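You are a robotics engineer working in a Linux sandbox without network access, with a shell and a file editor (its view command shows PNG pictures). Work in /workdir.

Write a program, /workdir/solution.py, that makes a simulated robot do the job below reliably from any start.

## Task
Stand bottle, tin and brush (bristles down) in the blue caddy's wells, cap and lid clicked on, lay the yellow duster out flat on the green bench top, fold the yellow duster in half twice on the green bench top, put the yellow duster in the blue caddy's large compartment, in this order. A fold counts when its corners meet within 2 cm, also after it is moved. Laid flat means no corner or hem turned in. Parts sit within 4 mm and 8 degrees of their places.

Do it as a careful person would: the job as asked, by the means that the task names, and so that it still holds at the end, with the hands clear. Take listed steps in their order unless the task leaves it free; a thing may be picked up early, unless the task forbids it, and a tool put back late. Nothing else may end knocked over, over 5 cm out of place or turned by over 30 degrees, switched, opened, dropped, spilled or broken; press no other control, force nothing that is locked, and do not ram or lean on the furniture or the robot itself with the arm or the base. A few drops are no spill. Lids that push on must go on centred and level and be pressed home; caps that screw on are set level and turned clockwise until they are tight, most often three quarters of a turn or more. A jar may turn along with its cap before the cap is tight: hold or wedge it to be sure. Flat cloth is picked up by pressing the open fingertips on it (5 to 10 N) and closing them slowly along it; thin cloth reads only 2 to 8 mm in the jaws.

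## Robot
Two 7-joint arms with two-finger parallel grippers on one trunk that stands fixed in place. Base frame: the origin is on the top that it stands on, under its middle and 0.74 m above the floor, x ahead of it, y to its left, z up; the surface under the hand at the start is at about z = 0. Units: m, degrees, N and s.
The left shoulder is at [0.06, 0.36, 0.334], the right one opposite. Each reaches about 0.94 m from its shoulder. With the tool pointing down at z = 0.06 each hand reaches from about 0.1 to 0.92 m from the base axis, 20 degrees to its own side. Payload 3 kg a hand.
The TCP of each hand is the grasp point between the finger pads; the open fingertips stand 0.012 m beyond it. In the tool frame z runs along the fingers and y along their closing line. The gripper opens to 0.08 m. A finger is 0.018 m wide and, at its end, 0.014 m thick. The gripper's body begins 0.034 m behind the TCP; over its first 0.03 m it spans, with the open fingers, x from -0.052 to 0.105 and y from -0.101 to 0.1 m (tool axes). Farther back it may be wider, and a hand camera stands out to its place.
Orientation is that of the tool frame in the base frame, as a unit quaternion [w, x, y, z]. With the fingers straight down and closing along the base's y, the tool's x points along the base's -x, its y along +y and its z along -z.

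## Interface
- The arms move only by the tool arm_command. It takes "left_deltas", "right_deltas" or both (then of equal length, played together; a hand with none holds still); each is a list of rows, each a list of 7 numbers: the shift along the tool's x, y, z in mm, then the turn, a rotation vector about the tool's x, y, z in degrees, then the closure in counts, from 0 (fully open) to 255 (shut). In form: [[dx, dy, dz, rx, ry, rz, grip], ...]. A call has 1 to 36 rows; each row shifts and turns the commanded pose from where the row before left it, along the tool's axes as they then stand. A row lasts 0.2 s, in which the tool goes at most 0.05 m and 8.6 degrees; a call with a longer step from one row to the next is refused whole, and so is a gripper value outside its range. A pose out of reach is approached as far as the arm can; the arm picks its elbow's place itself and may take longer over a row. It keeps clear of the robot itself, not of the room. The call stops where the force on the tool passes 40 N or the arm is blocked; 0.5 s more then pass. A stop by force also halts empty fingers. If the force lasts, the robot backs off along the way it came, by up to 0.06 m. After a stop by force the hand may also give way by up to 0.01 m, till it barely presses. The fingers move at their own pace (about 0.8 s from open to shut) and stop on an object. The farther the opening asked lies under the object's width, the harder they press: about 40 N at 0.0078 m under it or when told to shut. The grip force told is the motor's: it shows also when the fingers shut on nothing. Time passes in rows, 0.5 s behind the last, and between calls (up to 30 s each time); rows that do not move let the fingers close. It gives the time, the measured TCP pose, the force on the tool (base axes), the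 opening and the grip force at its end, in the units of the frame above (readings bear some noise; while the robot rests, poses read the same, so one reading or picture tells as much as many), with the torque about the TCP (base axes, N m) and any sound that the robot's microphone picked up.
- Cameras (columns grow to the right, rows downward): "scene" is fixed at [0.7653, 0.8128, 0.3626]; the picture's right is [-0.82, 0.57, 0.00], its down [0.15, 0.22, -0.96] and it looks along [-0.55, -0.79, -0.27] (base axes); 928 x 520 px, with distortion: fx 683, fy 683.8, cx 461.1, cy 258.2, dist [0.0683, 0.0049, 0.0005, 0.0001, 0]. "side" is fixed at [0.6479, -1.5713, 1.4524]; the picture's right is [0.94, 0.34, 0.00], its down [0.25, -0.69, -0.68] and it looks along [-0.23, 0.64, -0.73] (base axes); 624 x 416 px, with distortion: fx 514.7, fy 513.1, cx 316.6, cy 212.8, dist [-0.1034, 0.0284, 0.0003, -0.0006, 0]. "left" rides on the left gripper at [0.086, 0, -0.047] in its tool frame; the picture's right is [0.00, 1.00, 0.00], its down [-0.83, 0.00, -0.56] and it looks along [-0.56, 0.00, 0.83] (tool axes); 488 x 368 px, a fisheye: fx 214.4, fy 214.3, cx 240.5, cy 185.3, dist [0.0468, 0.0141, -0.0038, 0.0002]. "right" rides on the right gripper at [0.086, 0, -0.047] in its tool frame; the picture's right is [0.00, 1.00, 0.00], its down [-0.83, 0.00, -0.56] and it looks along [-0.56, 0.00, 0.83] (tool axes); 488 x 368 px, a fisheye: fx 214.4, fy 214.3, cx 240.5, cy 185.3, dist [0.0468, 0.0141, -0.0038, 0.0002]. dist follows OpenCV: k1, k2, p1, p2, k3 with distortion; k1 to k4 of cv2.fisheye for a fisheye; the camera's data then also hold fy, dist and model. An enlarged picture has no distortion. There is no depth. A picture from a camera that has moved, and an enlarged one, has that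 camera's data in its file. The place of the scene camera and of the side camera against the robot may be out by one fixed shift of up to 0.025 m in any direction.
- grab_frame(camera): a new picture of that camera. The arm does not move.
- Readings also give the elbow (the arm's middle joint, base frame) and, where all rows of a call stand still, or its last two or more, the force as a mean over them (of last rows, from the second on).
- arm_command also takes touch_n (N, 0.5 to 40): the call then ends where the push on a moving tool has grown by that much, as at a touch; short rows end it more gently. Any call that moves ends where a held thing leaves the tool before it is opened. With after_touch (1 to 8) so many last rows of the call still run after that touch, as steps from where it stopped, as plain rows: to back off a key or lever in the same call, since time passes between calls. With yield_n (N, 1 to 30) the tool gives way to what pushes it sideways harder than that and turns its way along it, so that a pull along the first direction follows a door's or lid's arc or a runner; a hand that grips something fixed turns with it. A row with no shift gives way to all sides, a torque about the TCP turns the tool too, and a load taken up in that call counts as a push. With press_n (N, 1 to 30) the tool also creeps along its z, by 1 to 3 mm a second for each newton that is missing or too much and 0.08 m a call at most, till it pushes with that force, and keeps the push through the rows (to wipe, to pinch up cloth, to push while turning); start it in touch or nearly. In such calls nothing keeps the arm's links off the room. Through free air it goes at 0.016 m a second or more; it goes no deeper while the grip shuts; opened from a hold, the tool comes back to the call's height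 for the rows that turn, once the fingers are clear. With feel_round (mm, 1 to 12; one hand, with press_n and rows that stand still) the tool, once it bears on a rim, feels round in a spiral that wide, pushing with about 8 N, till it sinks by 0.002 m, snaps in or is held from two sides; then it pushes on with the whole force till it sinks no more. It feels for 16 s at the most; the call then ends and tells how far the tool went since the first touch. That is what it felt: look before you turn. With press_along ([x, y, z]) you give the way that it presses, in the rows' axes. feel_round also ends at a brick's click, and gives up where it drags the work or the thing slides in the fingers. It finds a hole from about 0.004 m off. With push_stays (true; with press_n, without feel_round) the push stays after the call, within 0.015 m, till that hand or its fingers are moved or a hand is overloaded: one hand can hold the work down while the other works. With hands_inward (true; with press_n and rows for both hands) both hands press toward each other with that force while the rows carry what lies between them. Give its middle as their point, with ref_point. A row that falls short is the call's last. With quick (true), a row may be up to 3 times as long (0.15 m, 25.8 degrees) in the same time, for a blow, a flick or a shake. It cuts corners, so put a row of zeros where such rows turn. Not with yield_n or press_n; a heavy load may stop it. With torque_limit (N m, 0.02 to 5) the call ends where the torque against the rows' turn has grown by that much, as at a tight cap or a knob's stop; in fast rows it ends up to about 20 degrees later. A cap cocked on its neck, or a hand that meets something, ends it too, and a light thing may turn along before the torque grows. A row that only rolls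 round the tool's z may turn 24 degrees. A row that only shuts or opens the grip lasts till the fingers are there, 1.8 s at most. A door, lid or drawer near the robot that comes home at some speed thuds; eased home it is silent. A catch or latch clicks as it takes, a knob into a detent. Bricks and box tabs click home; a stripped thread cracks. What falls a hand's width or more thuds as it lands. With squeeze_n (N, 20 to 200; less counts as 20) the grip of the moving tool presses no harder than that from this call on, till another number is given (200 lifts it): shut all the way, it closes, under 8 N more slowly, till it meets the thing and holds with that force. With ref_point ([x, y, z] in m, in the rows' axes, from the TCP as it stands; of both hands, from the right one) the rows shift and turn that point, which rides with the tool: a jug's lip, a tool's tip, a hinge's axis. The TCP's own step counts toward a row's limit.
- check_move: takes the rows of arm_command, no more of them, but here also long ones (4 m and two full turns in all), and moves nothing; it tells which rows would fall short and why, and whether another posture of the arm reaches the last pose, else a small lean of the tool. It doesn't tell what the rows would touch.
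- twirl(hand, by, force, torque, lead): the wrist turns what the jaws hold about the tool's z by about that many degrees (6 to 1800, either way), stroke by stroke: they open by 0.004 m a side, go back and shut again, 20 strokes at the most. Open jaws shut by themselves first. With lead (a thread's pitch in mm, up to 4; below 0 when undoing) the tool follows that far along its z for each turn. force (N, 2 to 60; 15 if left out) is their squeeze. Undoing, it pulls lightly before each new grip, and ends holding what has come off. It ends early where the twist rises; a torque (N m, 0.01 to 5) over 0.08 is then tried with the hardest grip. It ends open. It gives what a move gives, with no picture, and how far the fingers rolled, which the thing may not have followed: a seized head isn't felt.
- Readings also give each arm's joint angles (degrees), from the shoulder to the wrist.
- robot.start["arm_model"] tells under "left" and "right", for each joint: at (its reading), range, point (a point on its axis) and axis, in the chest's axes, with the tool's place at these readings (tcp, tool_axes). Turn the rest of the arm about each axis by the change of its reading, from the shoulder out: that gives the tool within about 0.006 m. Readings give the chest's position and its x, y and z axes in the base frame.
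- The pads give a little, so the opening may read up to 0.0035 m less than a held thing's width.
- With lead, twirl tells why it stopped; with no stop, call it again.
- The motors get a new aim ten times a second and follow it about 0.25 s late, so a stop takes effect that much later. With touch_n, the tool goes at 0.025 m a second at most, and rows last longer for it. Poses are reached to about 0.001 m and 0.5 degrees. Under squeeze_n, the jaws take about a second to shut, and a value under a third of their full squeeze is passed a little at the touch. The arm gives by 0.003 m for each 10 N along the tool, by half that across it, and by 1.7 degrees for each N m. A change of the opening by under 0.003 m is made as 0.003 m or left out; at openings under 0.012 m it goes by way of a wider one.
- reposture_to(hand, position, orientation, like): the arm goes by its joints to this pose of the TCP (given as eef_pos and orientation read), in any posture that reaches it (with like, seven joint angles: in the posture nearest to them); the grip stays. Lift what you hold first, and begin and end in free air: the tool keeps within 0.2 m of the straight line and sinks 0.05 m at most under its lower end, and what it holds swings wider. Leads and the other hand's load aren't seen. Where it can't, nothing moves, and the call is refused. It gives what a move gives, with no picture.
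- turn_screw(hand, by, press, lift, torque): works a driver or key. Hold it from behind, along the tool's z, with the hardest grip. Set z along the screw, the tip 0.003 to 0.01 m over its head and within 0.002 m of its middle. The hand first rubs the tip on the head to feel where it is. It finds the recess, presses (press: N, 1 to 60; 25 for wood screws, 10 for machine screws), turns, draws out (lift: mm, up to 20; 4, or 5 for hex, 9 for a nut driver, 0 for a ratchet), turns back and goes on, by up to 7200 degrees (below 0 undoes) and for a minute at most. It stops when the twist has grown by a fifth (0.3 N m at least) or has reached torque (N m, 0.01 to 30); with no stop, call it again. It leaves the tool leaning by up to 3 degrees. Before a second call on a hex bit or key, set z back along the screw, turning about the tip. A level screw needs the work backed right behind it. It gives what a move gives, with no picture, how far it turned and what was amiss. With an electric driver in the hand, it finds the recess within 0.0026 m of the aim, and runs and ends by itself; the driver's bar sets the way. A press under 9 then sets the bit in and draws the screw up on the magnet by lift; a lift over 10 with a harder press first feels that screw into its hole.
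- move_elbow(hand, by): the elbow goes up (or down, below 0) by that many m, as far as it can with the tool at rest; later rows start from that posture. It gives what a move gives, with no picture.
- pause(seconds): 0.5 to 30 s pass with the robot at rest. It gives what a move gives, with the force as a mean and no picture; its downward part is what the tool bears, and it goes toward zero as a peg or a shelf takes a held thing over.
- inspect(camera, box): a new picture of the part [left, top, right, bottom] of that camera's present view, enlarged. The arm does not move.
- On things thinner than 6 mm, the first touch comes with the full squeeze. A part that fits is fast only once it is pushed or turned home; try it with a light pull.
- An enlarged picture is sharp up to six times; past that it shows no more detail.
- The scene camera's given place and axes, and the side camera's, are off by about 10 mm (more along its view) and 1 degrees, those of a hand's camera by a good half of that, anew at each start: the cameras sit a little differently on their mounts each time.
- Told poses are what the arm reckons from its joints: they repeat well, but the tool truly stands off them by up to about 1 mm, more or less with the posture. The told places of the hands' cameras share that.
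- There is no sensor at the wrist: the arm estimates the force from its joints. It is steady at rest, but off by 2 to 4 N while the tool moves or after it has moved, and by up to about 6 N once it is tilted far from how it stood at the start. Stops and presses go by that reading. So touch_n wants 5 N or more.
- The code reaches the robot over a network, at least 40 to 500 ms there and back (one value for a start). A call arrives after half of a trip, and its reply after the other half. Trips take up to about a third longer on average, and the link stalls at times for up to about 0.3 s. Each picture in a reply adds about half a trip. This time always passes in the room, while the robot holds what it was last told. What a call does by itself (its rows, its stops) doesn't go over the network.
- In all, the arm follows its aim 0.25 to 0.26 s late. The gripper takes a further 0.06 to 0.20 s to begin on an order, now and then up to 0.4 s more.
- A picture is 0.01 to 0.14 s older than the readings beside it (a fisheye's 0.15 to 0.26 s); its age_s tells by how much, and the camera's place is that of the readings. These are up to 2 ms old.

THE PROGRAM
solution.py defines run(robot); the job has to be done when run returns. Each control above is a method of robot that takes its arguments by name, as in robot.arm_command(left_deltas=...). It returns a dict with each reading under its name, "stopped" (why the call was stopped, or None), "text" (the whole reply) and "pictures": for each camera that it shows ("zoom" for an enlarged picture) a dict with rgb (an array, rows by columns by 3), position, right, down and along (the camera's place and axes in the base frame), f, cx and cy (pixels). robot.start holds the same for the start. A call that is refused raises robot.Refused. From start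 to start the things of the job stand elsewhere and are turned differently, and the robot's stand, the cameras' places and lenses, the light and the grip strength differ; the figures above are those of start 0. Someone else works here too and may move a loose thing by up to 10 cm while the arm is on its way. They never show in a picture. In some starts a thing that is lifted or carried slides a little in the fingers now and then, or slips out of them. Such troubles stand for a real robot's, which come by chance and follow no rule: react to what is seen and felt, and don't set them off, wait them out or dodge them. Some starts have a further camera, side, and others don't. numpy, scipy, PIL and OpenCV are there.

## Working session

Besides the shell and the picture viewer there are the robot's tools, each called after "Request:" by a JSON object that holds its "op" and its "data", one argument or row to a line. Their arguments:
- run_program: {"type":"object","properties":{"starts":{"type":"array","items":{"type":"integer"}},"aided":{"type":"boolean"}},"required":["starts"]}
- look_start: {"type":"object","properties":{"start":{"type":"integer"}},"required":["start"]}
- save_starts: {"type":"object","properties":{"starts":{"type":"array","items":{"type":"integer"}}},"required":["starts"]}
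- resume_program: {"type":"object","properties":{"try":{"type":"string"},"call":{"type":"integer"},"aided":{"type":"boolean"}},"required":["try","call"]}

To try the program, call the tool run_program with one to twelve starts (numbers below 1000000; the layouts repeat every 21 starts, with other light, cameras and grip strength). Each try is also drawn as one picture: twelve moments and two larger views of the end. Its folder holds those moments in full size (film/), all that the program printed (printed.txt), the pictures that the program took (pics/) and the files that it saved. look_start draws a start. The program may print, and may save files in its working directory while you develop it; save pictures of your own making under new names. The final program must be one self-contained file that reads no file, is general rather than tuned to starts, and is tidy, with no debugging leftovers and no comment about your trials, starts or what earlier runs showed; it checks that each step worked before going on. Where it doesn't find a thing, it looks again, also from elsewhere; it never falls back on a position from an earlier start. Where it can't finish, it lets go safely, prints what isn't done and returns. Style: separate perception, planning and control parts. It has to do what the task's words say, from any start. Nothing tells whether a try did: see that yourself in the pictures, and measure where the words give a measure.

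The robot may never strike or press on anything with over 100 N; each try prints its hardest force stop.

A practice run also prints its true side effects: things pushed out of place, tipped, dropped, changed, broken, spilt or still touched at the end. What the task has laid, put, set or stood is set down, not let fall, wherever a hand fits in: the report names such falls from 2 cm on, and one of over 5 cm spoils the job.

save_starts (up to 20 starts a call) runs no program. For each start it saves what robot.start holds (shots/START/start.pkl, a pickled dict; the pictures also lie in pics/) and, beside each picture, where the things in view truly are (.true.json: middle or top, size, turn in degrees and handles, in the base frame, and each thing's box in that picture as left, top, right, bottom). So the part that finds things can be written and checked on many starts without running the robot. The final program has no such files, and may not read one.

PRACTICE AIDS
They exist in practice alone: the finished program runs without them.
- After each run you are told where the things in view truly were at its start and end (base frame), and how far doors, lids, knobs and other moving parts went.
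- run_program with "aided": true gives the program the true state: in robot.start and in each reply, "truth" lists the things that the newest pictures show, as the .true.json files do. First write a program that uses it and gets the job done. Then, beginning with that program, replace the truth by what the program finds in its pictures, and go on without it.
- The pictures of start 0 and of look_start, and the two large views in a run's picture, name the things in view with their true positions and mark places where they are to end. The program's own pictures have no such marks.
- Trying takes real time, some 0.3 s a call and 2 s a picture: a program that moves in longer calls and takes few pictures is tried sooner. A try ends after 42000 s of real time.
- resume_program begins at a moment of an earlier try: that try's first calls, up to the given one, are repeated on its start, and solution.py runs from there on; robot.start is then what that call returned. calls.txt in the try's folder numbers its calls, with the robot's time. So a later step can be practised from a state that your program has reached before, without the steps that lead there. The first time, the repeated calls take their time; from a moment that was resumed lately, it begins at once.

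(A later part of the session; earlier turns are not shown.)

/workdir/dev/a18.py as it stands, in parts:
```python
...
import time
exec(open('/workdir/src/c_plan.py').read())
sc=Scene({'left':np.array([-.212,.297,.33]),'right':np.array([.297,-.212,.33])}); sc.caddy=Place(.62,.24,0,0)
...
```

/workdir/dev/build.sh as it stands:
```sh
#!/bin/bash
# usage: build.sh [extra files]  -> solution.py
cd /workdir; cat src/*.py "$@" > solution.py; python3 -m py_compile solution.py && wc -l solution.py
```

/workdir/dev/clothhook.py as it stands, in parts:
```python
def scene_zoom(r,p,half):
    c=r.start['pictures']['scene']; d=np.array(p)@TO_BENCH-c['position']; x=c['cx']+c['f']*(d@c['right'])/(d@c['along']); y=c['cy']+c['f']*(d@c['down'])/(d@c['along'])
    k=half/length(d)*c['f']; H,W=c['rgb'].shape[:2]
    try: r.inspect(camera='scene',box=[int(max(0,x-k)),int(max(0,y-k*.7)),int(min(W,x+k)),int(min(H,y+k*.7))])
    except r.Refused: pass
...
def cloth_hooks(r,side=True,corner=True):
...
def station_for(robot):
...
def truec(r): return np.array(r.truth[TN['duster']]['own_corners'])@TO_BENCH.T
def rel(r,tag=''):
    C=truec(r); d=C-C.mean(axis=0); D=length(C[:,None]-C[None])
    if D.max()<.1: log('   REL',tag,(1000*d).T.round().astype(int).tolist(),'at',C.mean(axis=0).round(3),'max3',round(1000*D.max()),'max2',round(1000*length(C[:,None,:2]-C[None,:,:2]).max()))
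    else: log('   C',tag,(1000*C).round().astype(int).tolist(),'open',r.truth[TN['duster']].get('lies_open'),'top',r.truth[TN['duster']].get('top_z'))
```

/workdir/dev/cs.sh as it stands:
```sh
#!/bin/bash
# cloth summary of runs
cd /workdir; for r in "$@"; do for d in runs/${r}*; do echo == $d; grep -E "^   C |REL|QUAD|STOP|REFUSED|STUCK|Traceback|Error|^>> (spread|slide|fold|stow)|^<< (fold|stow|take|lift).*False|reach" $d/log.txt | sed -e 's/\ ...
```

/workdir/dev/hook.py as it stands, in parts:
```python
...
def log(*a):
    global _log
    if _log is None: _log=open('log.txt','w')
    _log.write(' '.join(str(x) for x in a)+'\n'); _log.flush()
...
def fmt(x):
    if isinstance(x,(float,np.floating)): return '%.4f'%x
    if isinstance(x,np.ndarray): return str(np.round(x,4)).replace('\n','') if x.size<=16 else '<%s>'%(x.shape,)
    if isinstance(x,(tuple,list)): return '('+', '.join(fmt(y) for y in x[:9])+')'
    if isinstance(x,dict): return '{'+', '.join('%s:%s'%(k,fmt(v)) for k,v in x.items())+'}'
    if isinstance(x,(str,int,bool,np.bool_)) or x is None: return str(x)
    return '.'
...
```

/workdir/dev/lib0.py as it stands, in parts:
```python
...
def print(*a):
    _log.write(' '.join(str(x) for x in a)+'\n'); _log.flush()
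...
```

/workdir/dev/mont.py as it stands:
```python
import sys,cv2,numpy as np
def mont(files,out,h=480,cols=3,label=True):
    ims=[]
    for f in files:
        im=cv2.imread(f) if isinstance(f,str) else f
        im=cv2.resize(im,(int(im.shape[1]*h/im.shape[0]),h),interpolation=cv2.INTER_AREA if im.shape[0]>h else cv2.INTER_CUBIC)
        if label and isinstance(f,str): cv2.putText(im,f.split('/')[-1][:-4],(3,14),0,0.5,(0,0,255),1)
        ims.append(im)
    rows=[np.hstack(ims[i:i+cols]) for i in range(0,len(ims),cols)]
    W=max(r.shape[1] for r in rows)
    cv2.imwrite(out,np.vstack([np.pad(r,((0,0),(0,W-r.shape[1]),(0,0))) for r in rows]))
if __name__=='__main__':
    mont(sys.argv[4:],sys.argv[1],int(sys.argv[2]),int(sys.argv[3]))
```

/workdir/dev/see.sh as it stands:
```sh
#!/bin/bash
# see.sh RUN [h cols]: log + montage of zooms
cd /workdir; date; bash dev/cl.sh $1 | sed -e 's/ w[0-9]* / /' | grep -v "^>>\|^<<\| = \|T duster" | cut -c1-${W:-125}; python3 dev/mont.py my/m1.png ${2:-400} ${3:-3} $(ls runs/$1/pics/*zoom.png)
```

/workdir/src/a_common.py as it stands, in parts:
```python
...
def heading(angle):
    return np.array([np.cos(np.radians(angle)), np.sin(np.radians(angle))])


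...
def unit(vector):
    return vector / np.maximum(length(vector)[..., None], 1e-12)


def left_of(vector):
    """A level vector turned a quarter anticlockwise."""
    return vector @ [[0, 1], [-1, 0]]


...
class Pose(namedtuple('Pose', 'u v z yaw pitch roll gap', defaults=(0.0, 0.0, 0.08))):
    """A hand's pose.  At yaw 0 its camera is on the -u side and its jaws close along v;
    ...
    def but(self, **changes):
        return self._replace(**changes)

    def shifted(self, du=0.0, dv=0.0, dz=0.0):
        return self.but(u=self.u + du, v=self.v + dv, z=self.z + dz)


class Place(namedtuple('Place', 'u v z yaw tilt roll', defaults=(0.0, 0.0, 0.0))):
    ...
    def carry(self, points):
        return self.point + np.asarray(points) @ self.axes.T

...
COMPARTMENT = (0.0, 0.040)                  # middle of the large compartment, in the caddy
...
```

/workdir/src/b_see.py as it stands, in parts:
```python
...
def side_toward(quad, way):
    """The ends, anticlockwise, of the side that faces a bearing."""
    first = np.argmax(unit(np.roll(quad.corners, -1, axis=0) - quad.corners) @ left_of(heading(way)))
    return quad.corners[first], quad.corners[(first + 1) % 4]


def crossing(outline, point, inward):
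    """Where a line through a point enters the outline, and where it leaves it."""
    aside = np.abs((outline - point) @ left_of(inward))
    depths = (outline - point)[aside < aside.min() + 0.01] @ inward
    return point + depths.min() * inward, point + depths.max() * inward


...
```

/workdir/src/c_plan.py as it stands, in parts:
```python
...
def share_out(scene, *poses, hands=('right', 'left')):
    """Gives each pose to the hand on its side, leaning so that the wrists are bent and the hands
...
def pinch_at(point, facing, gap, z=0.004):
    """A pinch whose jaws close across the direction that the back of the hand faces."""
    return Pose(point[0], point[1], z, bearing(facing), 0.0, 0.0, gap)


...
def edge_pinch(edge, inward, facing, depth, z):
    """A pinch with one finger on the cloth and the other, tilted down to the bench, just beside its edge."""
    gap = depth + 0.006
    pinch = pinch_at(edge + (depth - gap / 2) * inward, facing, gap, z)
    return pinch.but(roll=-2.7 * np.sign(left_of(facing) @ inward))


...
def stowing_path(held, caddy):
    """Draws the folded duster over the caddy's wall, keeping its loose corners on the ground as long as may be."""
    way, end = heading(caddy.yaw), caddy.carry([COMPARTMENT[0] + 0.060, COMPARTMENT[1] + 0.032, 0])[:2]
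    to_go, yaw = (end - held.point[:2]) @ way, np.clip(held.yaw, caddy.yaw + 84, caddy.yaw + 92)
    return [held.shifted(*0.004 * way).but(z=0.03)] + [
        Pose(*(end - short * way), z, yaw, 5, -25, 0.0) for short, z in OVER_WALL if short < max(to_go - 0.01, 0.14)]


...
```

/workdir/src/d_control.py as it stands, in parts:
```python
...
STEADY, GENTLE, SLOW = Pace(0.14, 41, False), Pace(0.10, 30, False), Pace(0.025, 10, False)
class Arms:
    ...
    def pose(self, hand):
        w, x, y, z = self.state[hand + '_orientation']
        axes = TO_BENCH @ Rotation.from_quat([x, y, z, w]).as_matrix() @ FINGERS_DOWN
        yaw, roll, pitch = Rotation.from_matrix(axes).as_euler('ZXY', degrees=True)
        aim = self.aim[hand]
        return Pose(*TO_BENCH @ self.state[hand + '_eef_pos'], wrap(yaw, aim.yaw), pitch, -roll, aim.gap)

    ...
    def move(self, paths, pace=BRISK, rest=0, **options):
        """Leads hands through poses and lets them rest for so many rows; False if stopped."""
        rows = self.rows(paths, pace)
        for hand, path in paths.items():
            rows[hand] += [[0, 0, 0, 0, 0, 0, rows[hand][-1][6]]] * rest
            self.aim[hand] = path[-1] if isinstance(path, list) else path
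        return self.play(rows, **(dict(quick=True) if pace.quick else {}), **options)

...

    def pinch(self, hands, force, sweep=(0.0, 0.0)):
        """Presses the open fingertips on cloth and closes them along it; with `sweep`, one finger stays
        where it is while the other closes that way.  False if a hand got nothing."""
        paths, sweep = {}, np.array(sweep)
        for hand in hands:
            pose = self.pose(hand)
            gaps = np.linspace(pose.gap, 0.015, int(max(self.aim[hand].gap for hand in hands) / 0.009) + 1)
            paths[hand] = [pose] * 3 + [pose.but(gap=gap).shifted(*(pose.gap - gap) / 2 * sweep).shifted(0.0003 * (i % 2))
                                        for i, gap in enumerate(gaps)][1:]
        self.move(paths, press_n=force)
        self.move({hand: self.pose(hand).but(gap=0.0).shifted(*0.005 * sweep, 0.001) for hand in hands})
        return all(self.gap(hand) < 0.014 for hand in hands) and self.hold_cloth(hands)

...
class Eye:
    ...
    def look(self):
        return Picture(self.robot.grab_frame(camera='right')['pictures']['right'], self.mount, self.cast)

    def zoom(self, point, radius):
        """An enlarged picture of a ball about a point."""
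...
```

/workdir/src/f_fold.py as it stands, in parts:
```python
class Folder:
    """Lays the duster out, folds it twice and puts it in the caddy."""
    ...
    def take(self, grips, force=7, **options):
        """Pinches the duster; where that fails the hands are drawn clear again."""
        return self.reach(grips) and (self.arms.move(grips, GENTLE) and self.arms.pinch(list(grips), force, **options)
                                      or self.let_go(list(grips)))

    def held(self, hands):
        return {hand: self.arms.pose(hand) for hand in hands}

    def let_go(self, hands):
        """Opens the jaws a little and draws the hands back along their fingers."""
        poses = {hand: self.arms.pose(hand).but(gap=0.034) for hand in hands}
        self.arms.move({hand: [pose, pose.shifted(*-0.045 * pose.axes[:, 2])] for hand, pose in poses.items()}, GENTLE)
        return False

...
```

```bash
cd /workdir && bash dev/cs.sh 052 053 054 055 056 057_start10 058 059 061_start13 | grep -E "==|REL" | cut -c1-150; cat runs/057_start10/calls.txt | sed -n '45,80p' | cut -c1-100
```

```text
== runs/052_start8
== runs/053_start8
   REL  [[2, 0, -3, 1], [-1, -1, 0, 3], [6, 6, -4, -6]] at [0.166 0.252 0.008] max3 13 max2 6
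   REL hang [[-21, -16, 5, 32], [12, -8, -9, 5], [8, 4, -4, -6]] at [0.495 0.223 0.054] max3 55 max2 53
   REL in [[-4, -6, -7, 16], [17, -1, -8, -8], [6, 7, -6, -6]] at [0.548 0.216 0.011] max3 34 max2 32
   REL free [[-3, -6, -7, 17], [15, 1, -8, -8], [5, 8, -6, -6]] at [0.548 0.216 0.011] max3 32 max2 30
== runs/054_start8
   REL  [[2, 0, -3, 1], [-1, -1, 0, 3], [6, 6, -4, -6]] at [0.166 0.252 0.008] max3 13 max2 6
   REL mid [[9, -1, -6, -2], [1, -1, -1, 1], [8, 6, -7, -8]] at [0.354 0.215 0.008] max3 21 max2 15
   REL in [[10, 0, -7, -3], [-2, 2, 0, 0], [6, 7, -5, -7]] at [0.543 0.219 0.013] max3 20 max2 17
   REL free [[10, -1, -7, -3], [-2, 1, 0, 1], [6, 7, -6, -7]] at [0.543 0.219 0.013] max3 21 max2 17
== runs/055_start8
   REL  [[2, 0, -3, 1], [-1, -2, 0, 3], [6, 6, -4, -6]] at [0.166 0.253 0.008] max3 13 max2 5
   REL shut [[9, -2, -5, -1], [-5, -1, 2, 4], [2, 7, -3, -5]] at [0.158 0.257 0.006] max3 17 max2 16
   REL mid [[11, -2, -7, -3], [-3, -1, 0, 4], [4, 7, -4, -6]] at [0.355 0.207 0.007] max3 20 max2 18
   REL in [[13, -1, -6, -5], [-3, 2, -1, 2], [3, 8, -5, -7]] at [0.546 0.207 0.012] max3 21 max2 19
   REL free [[13, -1, -6, -5], [-3, 1, 0, 2], [3, 8, -4, -6]] at [0.546 0.207 0.011] max3 21 max2 19
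== runs/056_start8
   REL  [[2, 0, -3, 1], [-1, -2, 0, 3], [6, 6, -4, -6]] at [0.166 0.253 0.008] max3 13 max2 5
   REL shut [[2, 0, -3, 1], [-1, -2, 0, 3], [6, 6, -4, -6]] at [0.168 0.252 0.008] max3 13 max2 5
   REL mid [[6, -1, -5, 0], [1, 0, -1, 1], [7, 7, -7, -8]] at [0.325 0.234 0.009] max3 18 max2 11
   REL in [[7, 0, -5, -2], [0, 0, 0, 0], [6, 8, -6, -8]] at [0.521 0.234 0.013] max3 17 max2 12
   REL free [[7, 0, -5, -2], [-3, 1, 1, 1], [6, 7, -6, -8]] at [0.522 0.234 0.013] max3 18 max2 13
   REL dab [[6, 0, -5, -1], [-3, 1, 1, 1], [5, 7, -5, -7]] at [0.521 0.233 0.012] max3 16 max2 12
   REL dab [[6, 0, -5, -1], [-3, 1, 1, 1], [5, 7, -5, -7]] at [0.521 0.234 0.012] max3 16 max2 12
   REL dab [[7, 0, -5, -1], [-2, 0, 1, 1], [5, 7, -5, -7]] at [0.521 0.234 0.012] max3 16 max2 13
== runs/057_start10
   REL  [[3, -3, -3, 3], [-3, -1, 4, 1], [7, 1, -4, -4]] at [0.162 0.194 0.006] max3 14 max2 9
   REL  [[17, -6, -7, -4], [-6, 4, 2, 0], [7, 5, -5, -6]] at [0.546 0.214 0.012] max3 28 max2 25
== runs/058_start10
   REL  [[3, -3, -3, 3], [-3, -1, 4, 1], [7, 1, -4, -4]] at [0.162 0.194 0.006] max3 14 max2 9
   REL shut [[17, -9, -5, -3], [-7, -2, 13, -3], [18, 0, -10, -9]] at [0.173 0.2   0.013] max3 41 max2 30
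   REL lift [[14, 1, 3, -19], [-6, -5, 12, -1], [22, 13, 4, -40]] at [0.191 0.196 0.048] max3 70 max2 34
== runs/059_start10
   REL  [[3, -3, -3, 3], [-3, -1, 4, 1], [7, 1, -4, -4]] at [0.162 0.194 0.006] max3 14 max2 9
   REL shut [[4, -4, -3, 3], [-2, -2, 3, 0], [8, 2, -5, -6]] at [0.164 0.191 0.007] max3 14 max2 8
   REL s [[3, -4, -2, 3], [-1, 0, 2, -1], [8, 3, -5, -6]] at [0.269 0.202 0.007] max3 14 max2 8
   REL s [[3, -5, -2, 4], [0, -1, 1, -1], [8, 2, -5, -6]] at [0.361 0.197 0.007] max3 13 max2 8
   REL s [[3, -5, -2, 4], [-1, 0, 2, 0], [8, 2, -4, -5]] at [0.406 0.2   0.006] max3 14 max2 8
   REL s [[5, -4, -4, 2], [-2, 0, 2, 0], [9, 3, -6, -7]] at [0.557 0.208 0.012] max3 18 max2 9
   REL free [[6, -4, -4, 2], [-2, 0, 2, 0], [10, 3, -6, -6]] at [0.558 0.208 0.012] max3 18 max2 11
   REL  [[6, -4, -4, 2], [-2, 0, 2, 0], [10, 3, -6, -6]] at [0.558 0.208 0.012] max3 18 max2 11
== runs/061_start13
   REL  [[-6, -8, -1, 15], [3, -6, -8, 11], [7, 6, -7, -7]] at [0.17  0.201 0.008] max3 32 max2 29
   REL  [[10, -5, -4, -1], [4, 0, -4, 0], [6, 8, -6, -7]] at [0.549 0.214 0.012] max3 20 max2 16
45 81.1 s grab_frame
46 81.3 s inspect
47 83.3 s arm_command
48 83.4 s grab_frame
49 84.8 s arm_command
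50 87.2 s arm_command
51 88.5 s arm_command
52 91.9 s arm_command
53 95.5 s arm_command
54 97.3 s arm_command
55 99.8 s arm_command
56 99.8 s grab_frame
57 100.0 s inspect
58 103.2 s arm_command
59 103.3 s grab_frame
60 104.5 s arm_command
61 107.4 s arm_command
62 108.8 s arm_command
63 110.3 s arm_command
64 110.4 s grab_frame
65 112.9 s arm_command
66 113.0 s inspect
67 114.6 s arm_command
68 120.2 s arm_command
69 122.7 s arm_command
70 122.8 s grab_frame
71 123.0 s inspect
72 125.2 s arm_command
73 125.3 s inspect
74 125.5 s grab_frame
75 127.6 s arm_command
76 127.7 s grab_frame
77 128.8 s arm_command
78 131.3 s arm_command
79 132.8 s arm_command
80 138.2 s arm_command
```

```bash
cd /workdir && cat dev/cl.sh; grep -h "QUAD" runs/057_start10/log.txt runs/059_start10/log.txt runs/061_start13/log.txt runs/063_start10/log.txt runs/064_start10/log.txt | sed 's/.*sides//' | tr '\n' ';'; echo; cat > dev/x66.py <<'EOF'
def pleat_in(f,r,q,off=.5,d=.003,gap=.045,force=8,prof=((0.30, 0.05), (0.235, 0.08), (0.135, 0.08), (0.045, 0.05), (0.0, 0.034)),pitch=15):
    A=f.arms; hems,closed=side_toward(q,0); inw=left_of(unit(closed-hems))
    edge,_=crossing(f.outline,closed-off*(closed-hems),inw)
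    g=share_out(f.scene,pinch_at(edge+d*inw,inw,gap,.010)); log(fmt(g))
    f.take(g,force); f.eye.zoom(A.pose('right').point,.06); rel(r,'shut')
    p=A.pose('right'); cad=f.scene.caddy; w=heading(cad.yaw); end=cad.carry([COMPARTMENT[0]+.068,COMPARTMENT[1]+(.5-off)*.148,0])[:2]
    Q=lambda s,z: Pose(*(end-s*w),z,p.yaw,pitch,0,0.0)
    A.move({'right':[p.shifted(.004).but(z=.03)]+[Q(*x) for x in prof[:2]]},GENTLE); scene_zoom(r,A.pose('right').point+[-.04,0,-.04],.10); rel(r,'s')
    A.move({'right':[Q(*x) for x in prof[2:]]},GENTLE); rel(r,'s')
    low=Q(0,.022).but(pitch=0)
    A.move({'right':[low.shifted(dz=.006),low,low]+[low.but(gap=g) for g in (.014,.024,.034,gap,gap)]},GENTLE); rel(r,'open')
    A.move({'right':[low.but(gap=gap,z=.06)]},GENTLE)
def run(robot):
    try:
        r,st=station_for(robot); cloth_hooks(r,False,False); f=Folder(st); A=f.arms
        q=f.look(.009,truec(r)[:,:2].mean(axis=0)+(.07,.07))
        pleat_in(f,r,q); f.look(.012,np.array([.62,.28])); scene_zoom(r,[.62,.28,.02],.13)
    except Exception: log(traceback.format_exc()); print('crash')
EOF
bash dev/build.sh dev/hook.py dev/clothhook.py dev/x66.py
```

```text
#!/bin/bash
# cloth log view: cl.sh run [from] [to]
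sed -e 's/  */ /g; s/\b0\.\([0-9]\)/.\1/g; s/ gf \([0-9]*\) q/ g\1 q/; s/\[ /[/g; s/ \]/]/g' runs/$1/log.txt | grep -v "grab_frame$\|inspect$\|check ok$\| T bottle\| T tin\| T cap\| T lid\| T brush\| T caddy" | sed -n "${2:-1},${3:-100000}p" | cut -c1-${4:-175}
 [189. 160. 114. 129.] dent 57 skew -10; [292. 284. 281. 279.] dent 6 skew 11; [298. 282. 290. 278.] dent 7 skew 8; [293. 293. 289. 291.] dent 4 skew 4; [299. 144. 295. 143.] dent 3 skew 5; [150. 147. 145. 144.] dent 4 skew 0; [153. 136. 143. 143.] dent 9 skew -5; [150. 147. 145. 145.] dent 4 skew 1; [144. 143. 141. 147.] dent 5 skew 3; [191. 160. 112. 131.] dent 59 skew -10; [293. 275. 267. 271.] dent 18 skew 26; [290. 291. 281. 290.] dent 10 skew 15; [291. 289. 280. 284.] dent 13 skew 12; [296. 291. 287. 288.] dent 5 skew 4; [297. 140. 303. 145.] dent 4 skew 1; [144. 150. 144. 144.] dent 4 skew 2; [145. 145. 141. 144.] dent 6 skew -4; [150. 147. 144. 145.] dent 3 skew 1; [144. 126. 146. 147.] dent 9 skew 2; [150. 148. 144. 144.] dent 3 skew 1; [146. 136. 142. 146.] dent 6 skew 6;
1626 solution.py
```

Request:
{"op": "resume_program", "data": {
  "try": "057_start10",
  "call": 69,
  "aided": true
}}

```text
start 10: the program ran to its end; ended at 152 s after 20 calls; force stops 0; side effects: none; picture: runs/066_start10/film.png
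truly, at the start (base frame, m): spray bottle middle [0.02, 0.147, 0.051], turned 135.0 degrees; polish tin middle [0.105, 0.183, 0.025], turned 135.0 degrees; grille brush middle [0.208, 0.286, 0.025], turned 135.0 degrees; teal cap middle [0.078, 0.104, 0.02], turned 135.0 degrees; red lid middle [0.161, 0.239, 0.014], turned 135.0 degrees; yellow duster middle [0.354, -0.015, 0.019], its own corners [[0.332, -0.123, 0.001], [0.287, -0.022, 0.001], [0.302, -0.011, 0.013], [0.46, -0.025, 0.001]], 25% lying open; green bench top top [0.248, -0.177, 0.0], turned 135.0 degrees; blue caddy's large compartment top [0.636, -0.24, 0.004], turned 135.0 degrees; blue caddy middle [0.608, -0.269, 0.013], turned 135.0 degrees
truly, at the end (base frame, m): spray bottle middle [0.02, 0.147, 0.051], turned 135.0 degrees; polish tin middle [0.105, 0.183, 0.025], turned 135.0 degrees; grille brush middle [0.208, 0.286, 0.025], turned 135.0 degrees; teal cap middle [0.078, 0.104, 0.02], turned 135.0 degrees; red lid middle [0.161, 0.239, 0.014], turned 135.0 degrees; yellow duster middle [0.638, -0.231, 0.008], its own corners [[0.547, -0.235, 0.014], [0.537, -0.21, 0.013], [0.538, -0.209, 0.006], [0.539, -0.215, 0.005]], 27% lying open; green bench top top [0.248, -0.177, 0.0], turned 135.0 degrees; blue caddy's large compartment top [0.636, -0.24, 0.004], turned 135.0 degrees; blue caddy middle [0.608, -0.269, 0.013], turned 135.0 degrees; care kit board middle [0.126, 0.204, 0.004], turned 135.0 degrees
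```

```bash
cd /workdir && bash dev/see.sh 066_start10 400 3
```

```text
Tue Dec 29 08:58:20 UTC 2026
 #1 t124.3 l [.1006 .5404 .2196] [-35. .1 -.1] F [0. -0. -1.] gap .0801 g0 q [-114 31 119 153 -36 49 -46]
 #1 t124.3 r [.1872 .31 .3257] [135.4 20. .2] F [-0. -2. -0.] gap .0794 g0 q [55 8 6 107 -11 83 -26]
 #2 t129.3 swing l [.0994 .5398 .2198] [-35.3 .2 .1] F [-1. -1. -1.] gap .0801 g0 q [1 -16 6 155 2 42 -75]
 REL [[3, -3, -3, 3], [-3, -1, 4, 1], [7, 1, -4, -4]] at [.162 .194 .006] max3 14 max2 9
 QUAD [[.158, .194], [.308, .188], [.309, .336], [.165, .338]] sides [150. 148. 144. 144.] dent 4 skew 1
{right:(.3084, .2623, .0220, 179.7570, 0, .0000, .0450)}
 #5 t131.7 r [.3087 .2617 .0597] [179.6 -.1 .2] F [-1. -2. 2.] gap .0444 g0 q [42 20 1 142 -1 18 -90]
 #7 t132.8 r [.3082 .2628 .0218] [179.6 .1 -.2] F [2. -1. -1.] gap .0444 g0 q [44 26 0 140 0 14 -91]
 #8 t136.0 r [.3086 .264 .016] [179.7 .1 0.] F [1. -2. 10.] gap .0133 g3 q [44 27 0 139 0 14 -91]
 #9 t137.3 r [.3087 .2641 .0165] [179.8 .1 0.] F [-1. -1. 7.] gap .0066 g20 q [44 27 0 139 0 14 -91]
 REL shut [[11, -5, -5, 0], [-5, 0, 4, 1], [5, 3, -4, -5]] at [.168 .195 .006] max3 21 max2 19
 #11 t139.9 r [.4519 .2774 .0776] [179.8 15.1 -.2] F [-1. -2. -0.] gap .0018 g42 q [51 22 -22 136 -19 21 -86]
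 REL s [[19, -8, -8, -3], [-7, 1, 5, 2], [2, 7, -4, -5]] at [.329 .221 .006] max3 31 max2 30
 #13 t143.4 r [.6866 .2799 .0329] [179.7 14.7 .2] F [-2. -0. 0.] gap .0018 g42 q [21 40 -14 114 -10 19 -114]
 REL s [[20, -8, -8, -3], [-10, 4, 5, 2], [6, 5, -4, -5]] at [.537 .228 .01] max3 34 max2 32
 #14 t147.0 r [.6871 .2799 .0225] [180. 0. -.1] F [-2. -3. -1.] gap .0448 g0 q [7 42 -1 107 1 31 -129]
 REL open [[17, -7, -7, -2], [-8, 3, 4, 1], [4, 4, -3, -4]] at [.536 .228 .009] max3 28 max2 28
 #15 t148.1 r [.6874 .279 .0596] [180. 0. -.1] F [-2. -1. -1.] gap .0448 g0 q [7 37 -1 109 0 34 -129]
 #16 t150.5 l [.1 .5397 .2199] [-35.1 -0. -.2] F [-0. -0. -0.] gap .0801 g0 q [1 -16 6 155 2 41 -75]
 #16 t150.5 r [.6078 .3439 .3262] [101.5 19.9 0.] F [-1. -2. 1.] gap .0798 g0 q [32 28 -16 80 -5 88 -39]
 #17 t151.3 swing r [.6078 .344 .3261] [101.6 19.8 -.1] F [-1. -2. 2.] gap .0798 g0 q [32 28 -16 80 -5 88 -39]
 REL [[17, -7, -7, -2], [-8, 3, 4, 1], [5, 3, -3, -4]] at [.536 .228 .01] max3 29 max2 28
 QUAD [[.528, .231], [.672, .208], [.696, .351], [.558, .373]] sides [146. 145. 140. 145.] dent 8 skew 6
```

View /workdir/my/m1.png

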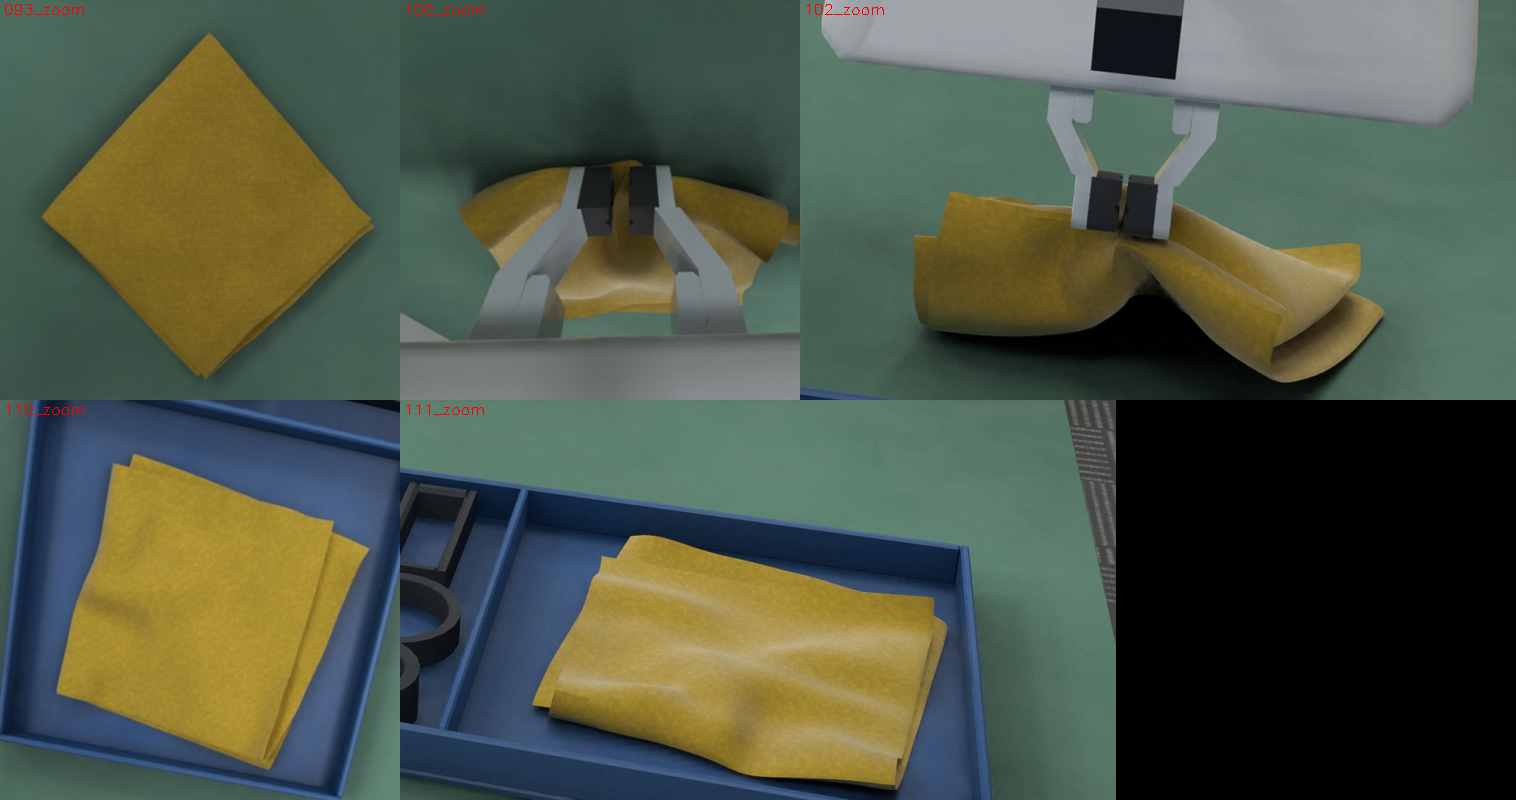

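```bash
cd /workdir; for r in 057_start10 061_start13; do echo == $r; bash dev/cl.sh $r | sed -n '/>> stow/,$p' | grep -E "^ #.* r |REL" | cut -c1-110 | head -12; done; for r in 054_start8 055_start8 056_start8 059_start10; do echo == $r; bash dev/cl.sh $r | grep -E "^ #.* r |REL" | cut -c1-110 | head -12 | tail -9; done
```

```text
== 057_start10
 #69 t122.7 w623 r [.2737 .3157 .3253] [132.5 20.1 -.4] F [-0. -1. 0.] gap .0794 g0 q [50 7 1 109 -12 81 -32]
 REL [[3, -3, -3, 3], [-3, -1, 4, 1], [7, 1, -4, -4]] at [.162 .194 .006] max3 14 max2 9
 #72 t125.2 w631 r [.1315 .2568 .1255] [132.5 19.9 .3] F [-2. -0. 1.] gap .0794 g0 q [60 19 6 124 -11 56 -13]
 #75 t127.6 w637 r [.2986 .3023 .0599] [89.9 .1 -2.8] F [-0. -0. 2.] gap .0378 g0 q [45 24 0 134 8 23 -7]
 #77 t128.8 w642 r [.298 .3023 .021] [89.9 .1 -2.8] F [-2. -1. 1.] gap .0378 g0 q [45 30 0 132 8 19 -8]
 #78 t131.3 w658 r [.287 .3034 .0147] [89.9 -.3 -2.5] F [2. -2. 8.] gap .015 g5 q [46 31 0 132 8 17 -6]
 #79 t132.8 w672 r [.2809 .3026 .0147] [89.7 -.3 -2.5] F [-1. -1. 6.] gap .0084 g39 q [47 31 0 132 8 17 -5]
 #80 t138.2 w724 r [.685 .3137 .0336] [96.3 5.2 -25.1] F [-0. -1. 2.] gap .0032 g17 q [2 55 4 77 10 71 -53]
 #81 t140.0 w739 r [.7031 .3192 .0734] [96.3 5.3 -25.2] F [-0. -1. 1.] gap .0343 g0 q [1 54 4 72 10 77 -52]
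 #82 t141.8 w743 r [.6059 .3437 .3269] [101.9 19.9 .2] F [0. -1. -1.] gap .0801 g0 q [19 26 2 81 -13 89 -35]
 #83 t143.0 w747 swing r [.6064 .3435 .326] [101.9 19.9 .1] F [-2. -1. -1.] gap .0801 g0 q [30 27 -14 81 -6 88
 REL [[17, -6, -7, -4], [-6, 4, 2, 0], [7, 5, -5, -6]] at [.546 .214 .012] max3 28 max2 25
== 061_start13
 #77 t167.1 w1049 r [.2729 .3101 .3268] [132.5 19.9 .1] F [2. -2. -1.] gap .0794 g0 q [48 6 4 110 -12 81 -32]
 REL [[-6, -8, -1, 15], [3, -6, -8, 11], [7, 6, -7, -7]] at [.17 .201 .008] max3 32 max2 29
 #81 t175.8 w1075 r [.1293 .2538 .1259] [132.8 20. -.2] F [2. -0. -1.] gap .0794 g0 q [60 19 7 124 -11 56 -13]
 #84 t179.7 w1089 r [.291 .311 .061] [91.8 -.1 -2.5] F [-0. -1. -0.] gap .038 g0 q [45 24 0 132 6 24 -6]
 #86 t181.9 w1098 r [.2893 .3098 .0206] [91.8 0. -2.9] F [-0. -1. 0.] gap .038 g0 q [46 31 0 130 9 19 -9]
 #87 t184.5 w1125 r [.2787 .3118 .0153] [91.9 -.2 -2.7] F [1. -1. 0.] gap .0136 g2 q [47 32 0 130 8 18 -8]
 #88 t186.2 w1144 r [.2742 .311 .0164] [91.7 -.2 -2.8] F [2. 1. 3.] gap .008 g35 q [48 31 0 130 8 18 -7]
 #89 t192.0 w1226 r [.6773 .3123 .0361] [91.8 5. -24.9] F [-1. -0. -1.] gap .0032 g16 q [3 53 3 81 13 68 -50]
 #90 t194.3 w1246 r [.6959 .3173 .0767] [91.6 5.1 -24.8] F [0. -1. -2.] gap .0342 g0 q [2 51 3 77 12 73 -49]
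 #91 t196.5 w1251 r [.6047 .3417 .3267] [102. 19.9 -.2] F [2. -1. 1.] gap .08 g0 q [21 26 -1 81 -11 89 -36]
 REL [[10, -5, -4, -1], [4, 0, -4, 0], [6, 8, -6, -7]] at [.549 .214 .012] max3 20 max2 16
 #94 t200.2 w1264 r [.5428 .2906 .1263] [101.9 19.9 .4] F [-0. -1. -0.] gap .08 g0 q [22 27 0 112 -14 59 -26]
== 054_start8
 REL [[2, 0, -3, 1], [-1, -1, 0, 3], [6, 6, -4, -6]] at [.166 .252 .008] max3 13 max2 6
 #1 t186.6 w49 r [.4554 .2839 .0717] [90. 5.2 -25.1] F [-1. 2. 0.] gap .0036 g8 q [21 28 1 121 27 50 -45]
 REL mid [[9, -1, -6, -2], [1, -1, -1, 1], [8, 6, -7, -8]] at [.354 .215 .008] max3 21 max2 15
 #3 t191.2 w92 r [.6703 .2859 .0363] [90.2 4.8 -24.9] F [-0. 1. 0.] gap .0036 g8 q [9 48 -6 89 22 65 -55]
 REL in [[10, 0, -7, -3], [-2, 2, 0, 0], [6, 7, -5, -7]] at [.543 .219 .013] max3 20 max2 17
 #4 t193.5 w111 r [.6914 .2905 .0818] [90.2 4.7 -25.2] F [-1. 2. -2.] gap .0297 g0 q [8 46 -6 85 20 72 -54]
 REL free [[10, -1, -7, -3], [-2, 1, 0, 1], [6, 7, -6, -7]] at [.543 .219 .013] max3 21 max2 17
== 055_start8
 #4 t182.2 w186 r [.291 .2859 .0148] [85.3 -.6 -3.1] F [2. 0. 8.] gap .0137 g3 q [53 30 -5 135 21 16 -12]
 #5 t184.1 w203 r [.2857 .2856 .0152] [85.6 -.2 -2.9] F [2. 1. 7.] gap .0036 g7 q [54 30 -6 135 20 16 -11]
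 REL shut [[9, -2, -5, -1], [-5, -1, 2, 4], [2, 7, -3, -5]] at [.158 .257 .006] max3 17 max2 16
 #7 t188.1 w245 r [.4559 .2652 .072] [89.8 5.2 -25.] F [0. 2. -0.] gap .0036 g7 q [20 26 1 124 27 49 -46]
 REL mid [[11, -2, -7, -3], [-3, -1, 0, 4], [4, 7, -4, -6]] at [.355 .207 .007] max3 20 max2 18
 #9 t192.8 w289 r [.6695 .266 .035] [89.8 5.1 -25.1] F [-1. 2. -0.] gap .0036 g7 q [8 46 -6 93 22 64 -56]
 REL in [[13, -1, -6, -5], [-3, 2, -1, 2], [3, 8, -5, -7]] at [.546 .207 .012] max3 21 max2 19
 #10 t195.1 w305 r [.6918 .2705 .0812] [89.8 5.2 -24.9] F [-0. 1. -0.] gap .0297 g0 q [7 44 -7 89 20 70 -55]
 REL free [[13, -1, -6, -5], [-3, 1, 0, 2], [3, 8, -4, -6]] at [.546 .207 .011] max3 21 max2 19
== 056_start8
 #4 t181.6 w35 r [.2965 .3628 .015] [85.8 -.2 -3.2] F [5. -0. 9.] gap .0134 g7 q [53 37 -7 119 18 25 -10]
 #5 t183.9 w52 r [.2914 .3625 .0152] [85.4 -.5 -3.2] F [3. 1. 6.] gap .0109 g26 q [53 37 -7 119 18 24 -9]
 REL shut [[2, 0, -3, 1], [-1, -2, 0, 3], [6, 6, -4, -6]] at [.168 .252 .008] max3 13 max2 5
 #7 t188.0 w93 r [.4544 .3116 .073] [90.1 5.3 -24.7] F [-1. -0. -2.] gap .0039 g7 q [22 31 1 115 26 52 -42]
 REL mid [[6, -1, -5, 0], [1, 0, -1, 1], [7, 7, -7, -8]] at [.325 .234 .009] max3 18 max2 11
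 #9 t192.6 w128 r [.6703 .3125 .0355] [90.3 4.9 -25.1] F [-2. 2. 0.] gap .0039 g8 q [9 52 -5 83 21 68 -53]
 REL in [[7, 0, -5, -2], [0, 0, 0, 0], [6, 8, -6, -8]] at [.521 .234 .013] max3 17 max2 12
 #10 t194.6 w141 r [.6918 .3166 .0799] [90.3 4.8 -24.9] F [-1. 1. -2.] gap .03 g0 q [8 50 -5 78 20 74 -52]
 REL free [[7, 0, -5, -2], [-3, 1, 1, 1], [6, 7, -6, -8]] at [.522 .234 .013] max3 18 max2 13
== 059_start10
 #6 t127.8 w22 r [.2991 .3017 .021] [89.4 -.3 -2.7] F [-2. -1. -0.] gap .0378 g0 q [46 30 -1 132 10 18 -8]
 #7 t130.5 w46 r [.2864 .3031 .0153] [89.2 -.2 -2.9] F [-1. -1. 3.] gap .0143 g1 q [47 31 0 132 10 18 -7]
 #8 t131.8 w57 r [.2819 .3027 .0167] [89.1 -.2 -3.] F [-1. -3. 4.] gap .0073 g39 q [47 31 0 132 10 18 -7]
 REL shut [[4, -4, -3, 3], [-2, -2, 3, 0], [8, 2, -5, -6]] at [.164 .191 .007] max3 14 max2 8
 #10 t134.1 w83 r [.3849 .3115 .049] [89. 5.1 -24.7] F [0. -1. -1.] gap .0032 g42 q [18 32 12 121 24 43 -36]
 REL s [[3, -4, -2, 3], [-1, 0, 2, -1], [8, 3, -5, -6]] at [.269 .202 .007] max3 14 max2 8
 #12 t135.7 w99 r [.45 .3107 .0747] [89.1 5.2 -25.] F [-1. -1. 1.] gap .0032 g42 q [14 30 10 116 22 50 -39]
 REL s [[3, -5, -2, 4], [0, -1, 1, -1], [8, 2, -5, -6]] at [.361 .197 .007] max3 13 max2 8
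 #14 t137.0 w112 r [.4994 .312 .075] [89.3 4.7 -25.4] F [-1. 1. -1.] gap .0032 g42 q [11 33 8 111 20 54 -42]
```

```bash
cd /workdir && python3 - <<'EOF'
import re
p='src/d_control.py'; s=open(p).read()
s=s.replace("def pinch(self, hands, force, sweep=(0.0, 0.0)):","def pinch(self, hands, force, sweep=(0.0, 0.0), down_to=0.0):")
s=s.replace("self.pose(hand).but(gap=0.0).shifted(*0.005 * sweep, 0.001)","self.pose(hand).but(gap=down_to).shifted(*(0.005 - down_to / 3) * sweep, 0.001)")
open(p,'w').write(s)
p='src/c_plan.py'; s=open(p).read()
s=s.replace("Pose(*(end - short * way), z, yaw, 5, -25, 0.0) for short","Pose(*(end - short * way), z, yaw, 5, -25, held.gap) for short")
open(p,'w').write(s)
EOF
cat > dev/x67.py <<'EOF'
def soft_in(f,r,q,to=.009,off=.034,d=.032):
    A=f.arms; hems,closed=side_toward(q,0); inw=left_of(unit(closed-hems))
    edge,_=crossing(f.outline,closed-off*unit(closed-hems),inw)
    g=share_out(f.scene,edge_pinch(edge,inw,closed-hems,d,.009))
    f.take(g,8,sweep=inw,down_to=to); f.eye.zoom(A.pose('right').point,.05); rel(r,'shut')
    path=stowing_path(A.pose('right'),f.scene.caddy)
    A.move({'right':path[:3]},GENTLE); f.eye.zoom(A.pose('right').point,.06); scene_zoom(r,A.pose('right').point+[-.04,0,-.04],.10); rel(r,'s')
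    A.move({'right':path[3:]},GENTLE); rel(r,'s'); f.let_go(['right'])
def run(robot):
    try:
        r,st=station_for(robot); cloth_hooks(r,False,False); f=Folder(st); A=f.arms
        q=f.look(.009,truec(r)[:,:2].mean(axis=0)+(.07,.07))
        soft_in(f,r,q); f.look(.012,np.array([.62,.28])); scene_zoom(r,[.62,.28,.02],.13)
    except Exception: log(traceback.format_exc()); print('crash')
EOF
bash dev/build.sh dev/hook.py dev/clothhook.py dev/x67.py
```

```text
1622 solution.py
```

Request:
{"op": "resume_program", "data": {
  "try": "057_start10",
  "call": 69,
  "aided": true
}}

```text
start 10: the program ran to its end; ended at 148 s after 20 calls; force stops 0; side effects: none; picture: runs/067_start10/film.png
truly, at the start (base frame, m): spray bottle middle [0.02, 0.147, 0.051], turned 135.0 degrees; polish tin middle [0.105, 0.183, 0.025], turned 135.0 degrees; grille brush middle [0.208, 0.286, 0.025], turned 135.0 degrees; teal cap middle [0.078, 0.104, 0.02], turned 135.0 degrees; red lid middle [0.161, 0.239, 0.014], turned 135.0 degrees; yellow duster middle [0.354, -0.015, 0.019], its own corners [[0.332, -0.123, 0.001], [0.287, -0.022, 0.001], [0.302, -0.011, 0.013], [0.46, -0.025, 0.001]], 25% lying open; green bench top top [0.248, -0.177, 0.0], turned 135.0 degrees; blue caddy's large compartment top [0.636, -0.24, 0.004], turned 135.0 degrees; blue caddy middle [0.608, -0.269, 0.013], turned 135.0 degrees
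truly, at the end (base frame, m): spray bottle middle [0.02, 0.147, 0.051], turned 135.0 degrees; polish tin middle [0.105, 0.183, 0.025], turned 135.0 degrees; grille brush middle [0.208, 0.286, 0.025], turned 135.0 degrees; teal cap middle [0.078, 0.104, 0.02], turned 135.0 degrees; red lid middle [0.161, 0.239, 0.014], turned 135.0 degrees; yellow duster middle [0.634, -0.227, 0.008], its own corners [[0.541, -0.212, 0.019], [0.537, -0.199, 0.016], [0.536, -0.199, 0.007], [0.536, -0.203, 0.006]], 27% lying open; green bench top top [0.248, -0.177, 0.0], turned 135.0 degrees; blue caddy's large compartment top [0.636, -0.24, 0.004], turned 135.0 degrees; blue caddy middle [0.608, -0.269, 0.013], turned 135.0 degrees; care kit board middle [0.126, 0.204, 0.004], turned 135.0 degrees
```

```bash
cd /workdir && W=100 bash dev/see.sh 067_start10 330 3 | grep -v " l \["
```

```text
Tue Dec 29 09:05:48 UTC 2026
 #1 t124.3 r [.1873 .3102 .3258] [135.3 20. .3] F [0. -2. -0.] gap .0794 g0 q [55 8 6 107 -11 83 -26
 REL [[3, -3, -3, 3], [-3, -1, 4, 1], [7, 1, -4, -4]] at [.162 .194 .006] max3 14 max2 9
 QUAD [[.159, .193], [.309, .188], [.31, .336], [.166, .337]] sides [150. 147. 144. 145.] dent 3 ske
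 #5 t131.7 r [.2982 .3013 .0597] [89.7 .1 -2.7] F [-1. -2. 1.] gap .0378 g0 q [47 24 -2 134 9 23 -8]
 #7 t132.8 r [.2995 .3019 .0212] [89.6 .1 -2.7] F [2. 0. -0.] gap .0378 g0 q [46 30 -1 132 10 19 -9]
 #8 t134.9 r [.2875 .3036 .0146] [89.6 -.2 -3.] F [1. -1. 7.] gap .0157 g5 q [47 31 0 132 10 18 -8]
 #9 t136.2 r [.285 .3027 .0147] [89.6 -.3 -3.] F [1. -1. 8.] gap .0115 g15 q [47 31 0 132 10 17 -8]
 REL shut [[3, -4, -2, 3], [-2, -1, 3, 0], [7, 1, -4, -4]] at [.166 .191 .006] max3 14 max2 8
 #11 t139.0 r [.444 .3103 .0737] [89.3 5.4 -24.7] F [-0. -0. 1.] gap .0115 g15 q [15 30 10 117 21 49
 REL s [[4, -4, -2, 2], [-1, 1, 1, -2], [8, 2, -4, -5]] at [.321 .228 .006] max3 14 max2 8
 #14 t142.5 r [.6786 .3119 .0353] [89.5 4.9 -25.] F [0. -0. 1.] gap .0115 g14 q [3 52 3 82 14 67 -49
 REL s [[8, -3, -4, -1], [-4, 3, 2, -1], [7, 4, -5, -6]] at [.524 .236 .012] max3 18 max2 14
 #15 t144.3 r [.6973 .3154 .0761] [89.5 4.9 -25.] F [-1. -0. -1.] gap .0343 g0 q [2 51 3 78 14 72 -4
 #16 t146.1 r [.6085 .3432 .3264] [101.8 19.8 -.4] F [-1. -0. 1.] gap .0801 g0 q [20 27 -1 80 -11 89
 #17 t147.2 swing r [.6074 .3439 .3262] [101.9 19.9 -0.] F [-0. -3. 1.] gap .0801 g0 q [31 27 -14 81
 REL [[9, -3, -4, -1], [-4, 3, 2, -1], [7, 4, -5, -6]] at [.524 .236 .012] max3 18 max2 14
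 QUAD [[.519, .238], [.666, .206], [.696, .342], [.556, .377]] sides [150. 139. 144. 144.] dent 6 sk
```

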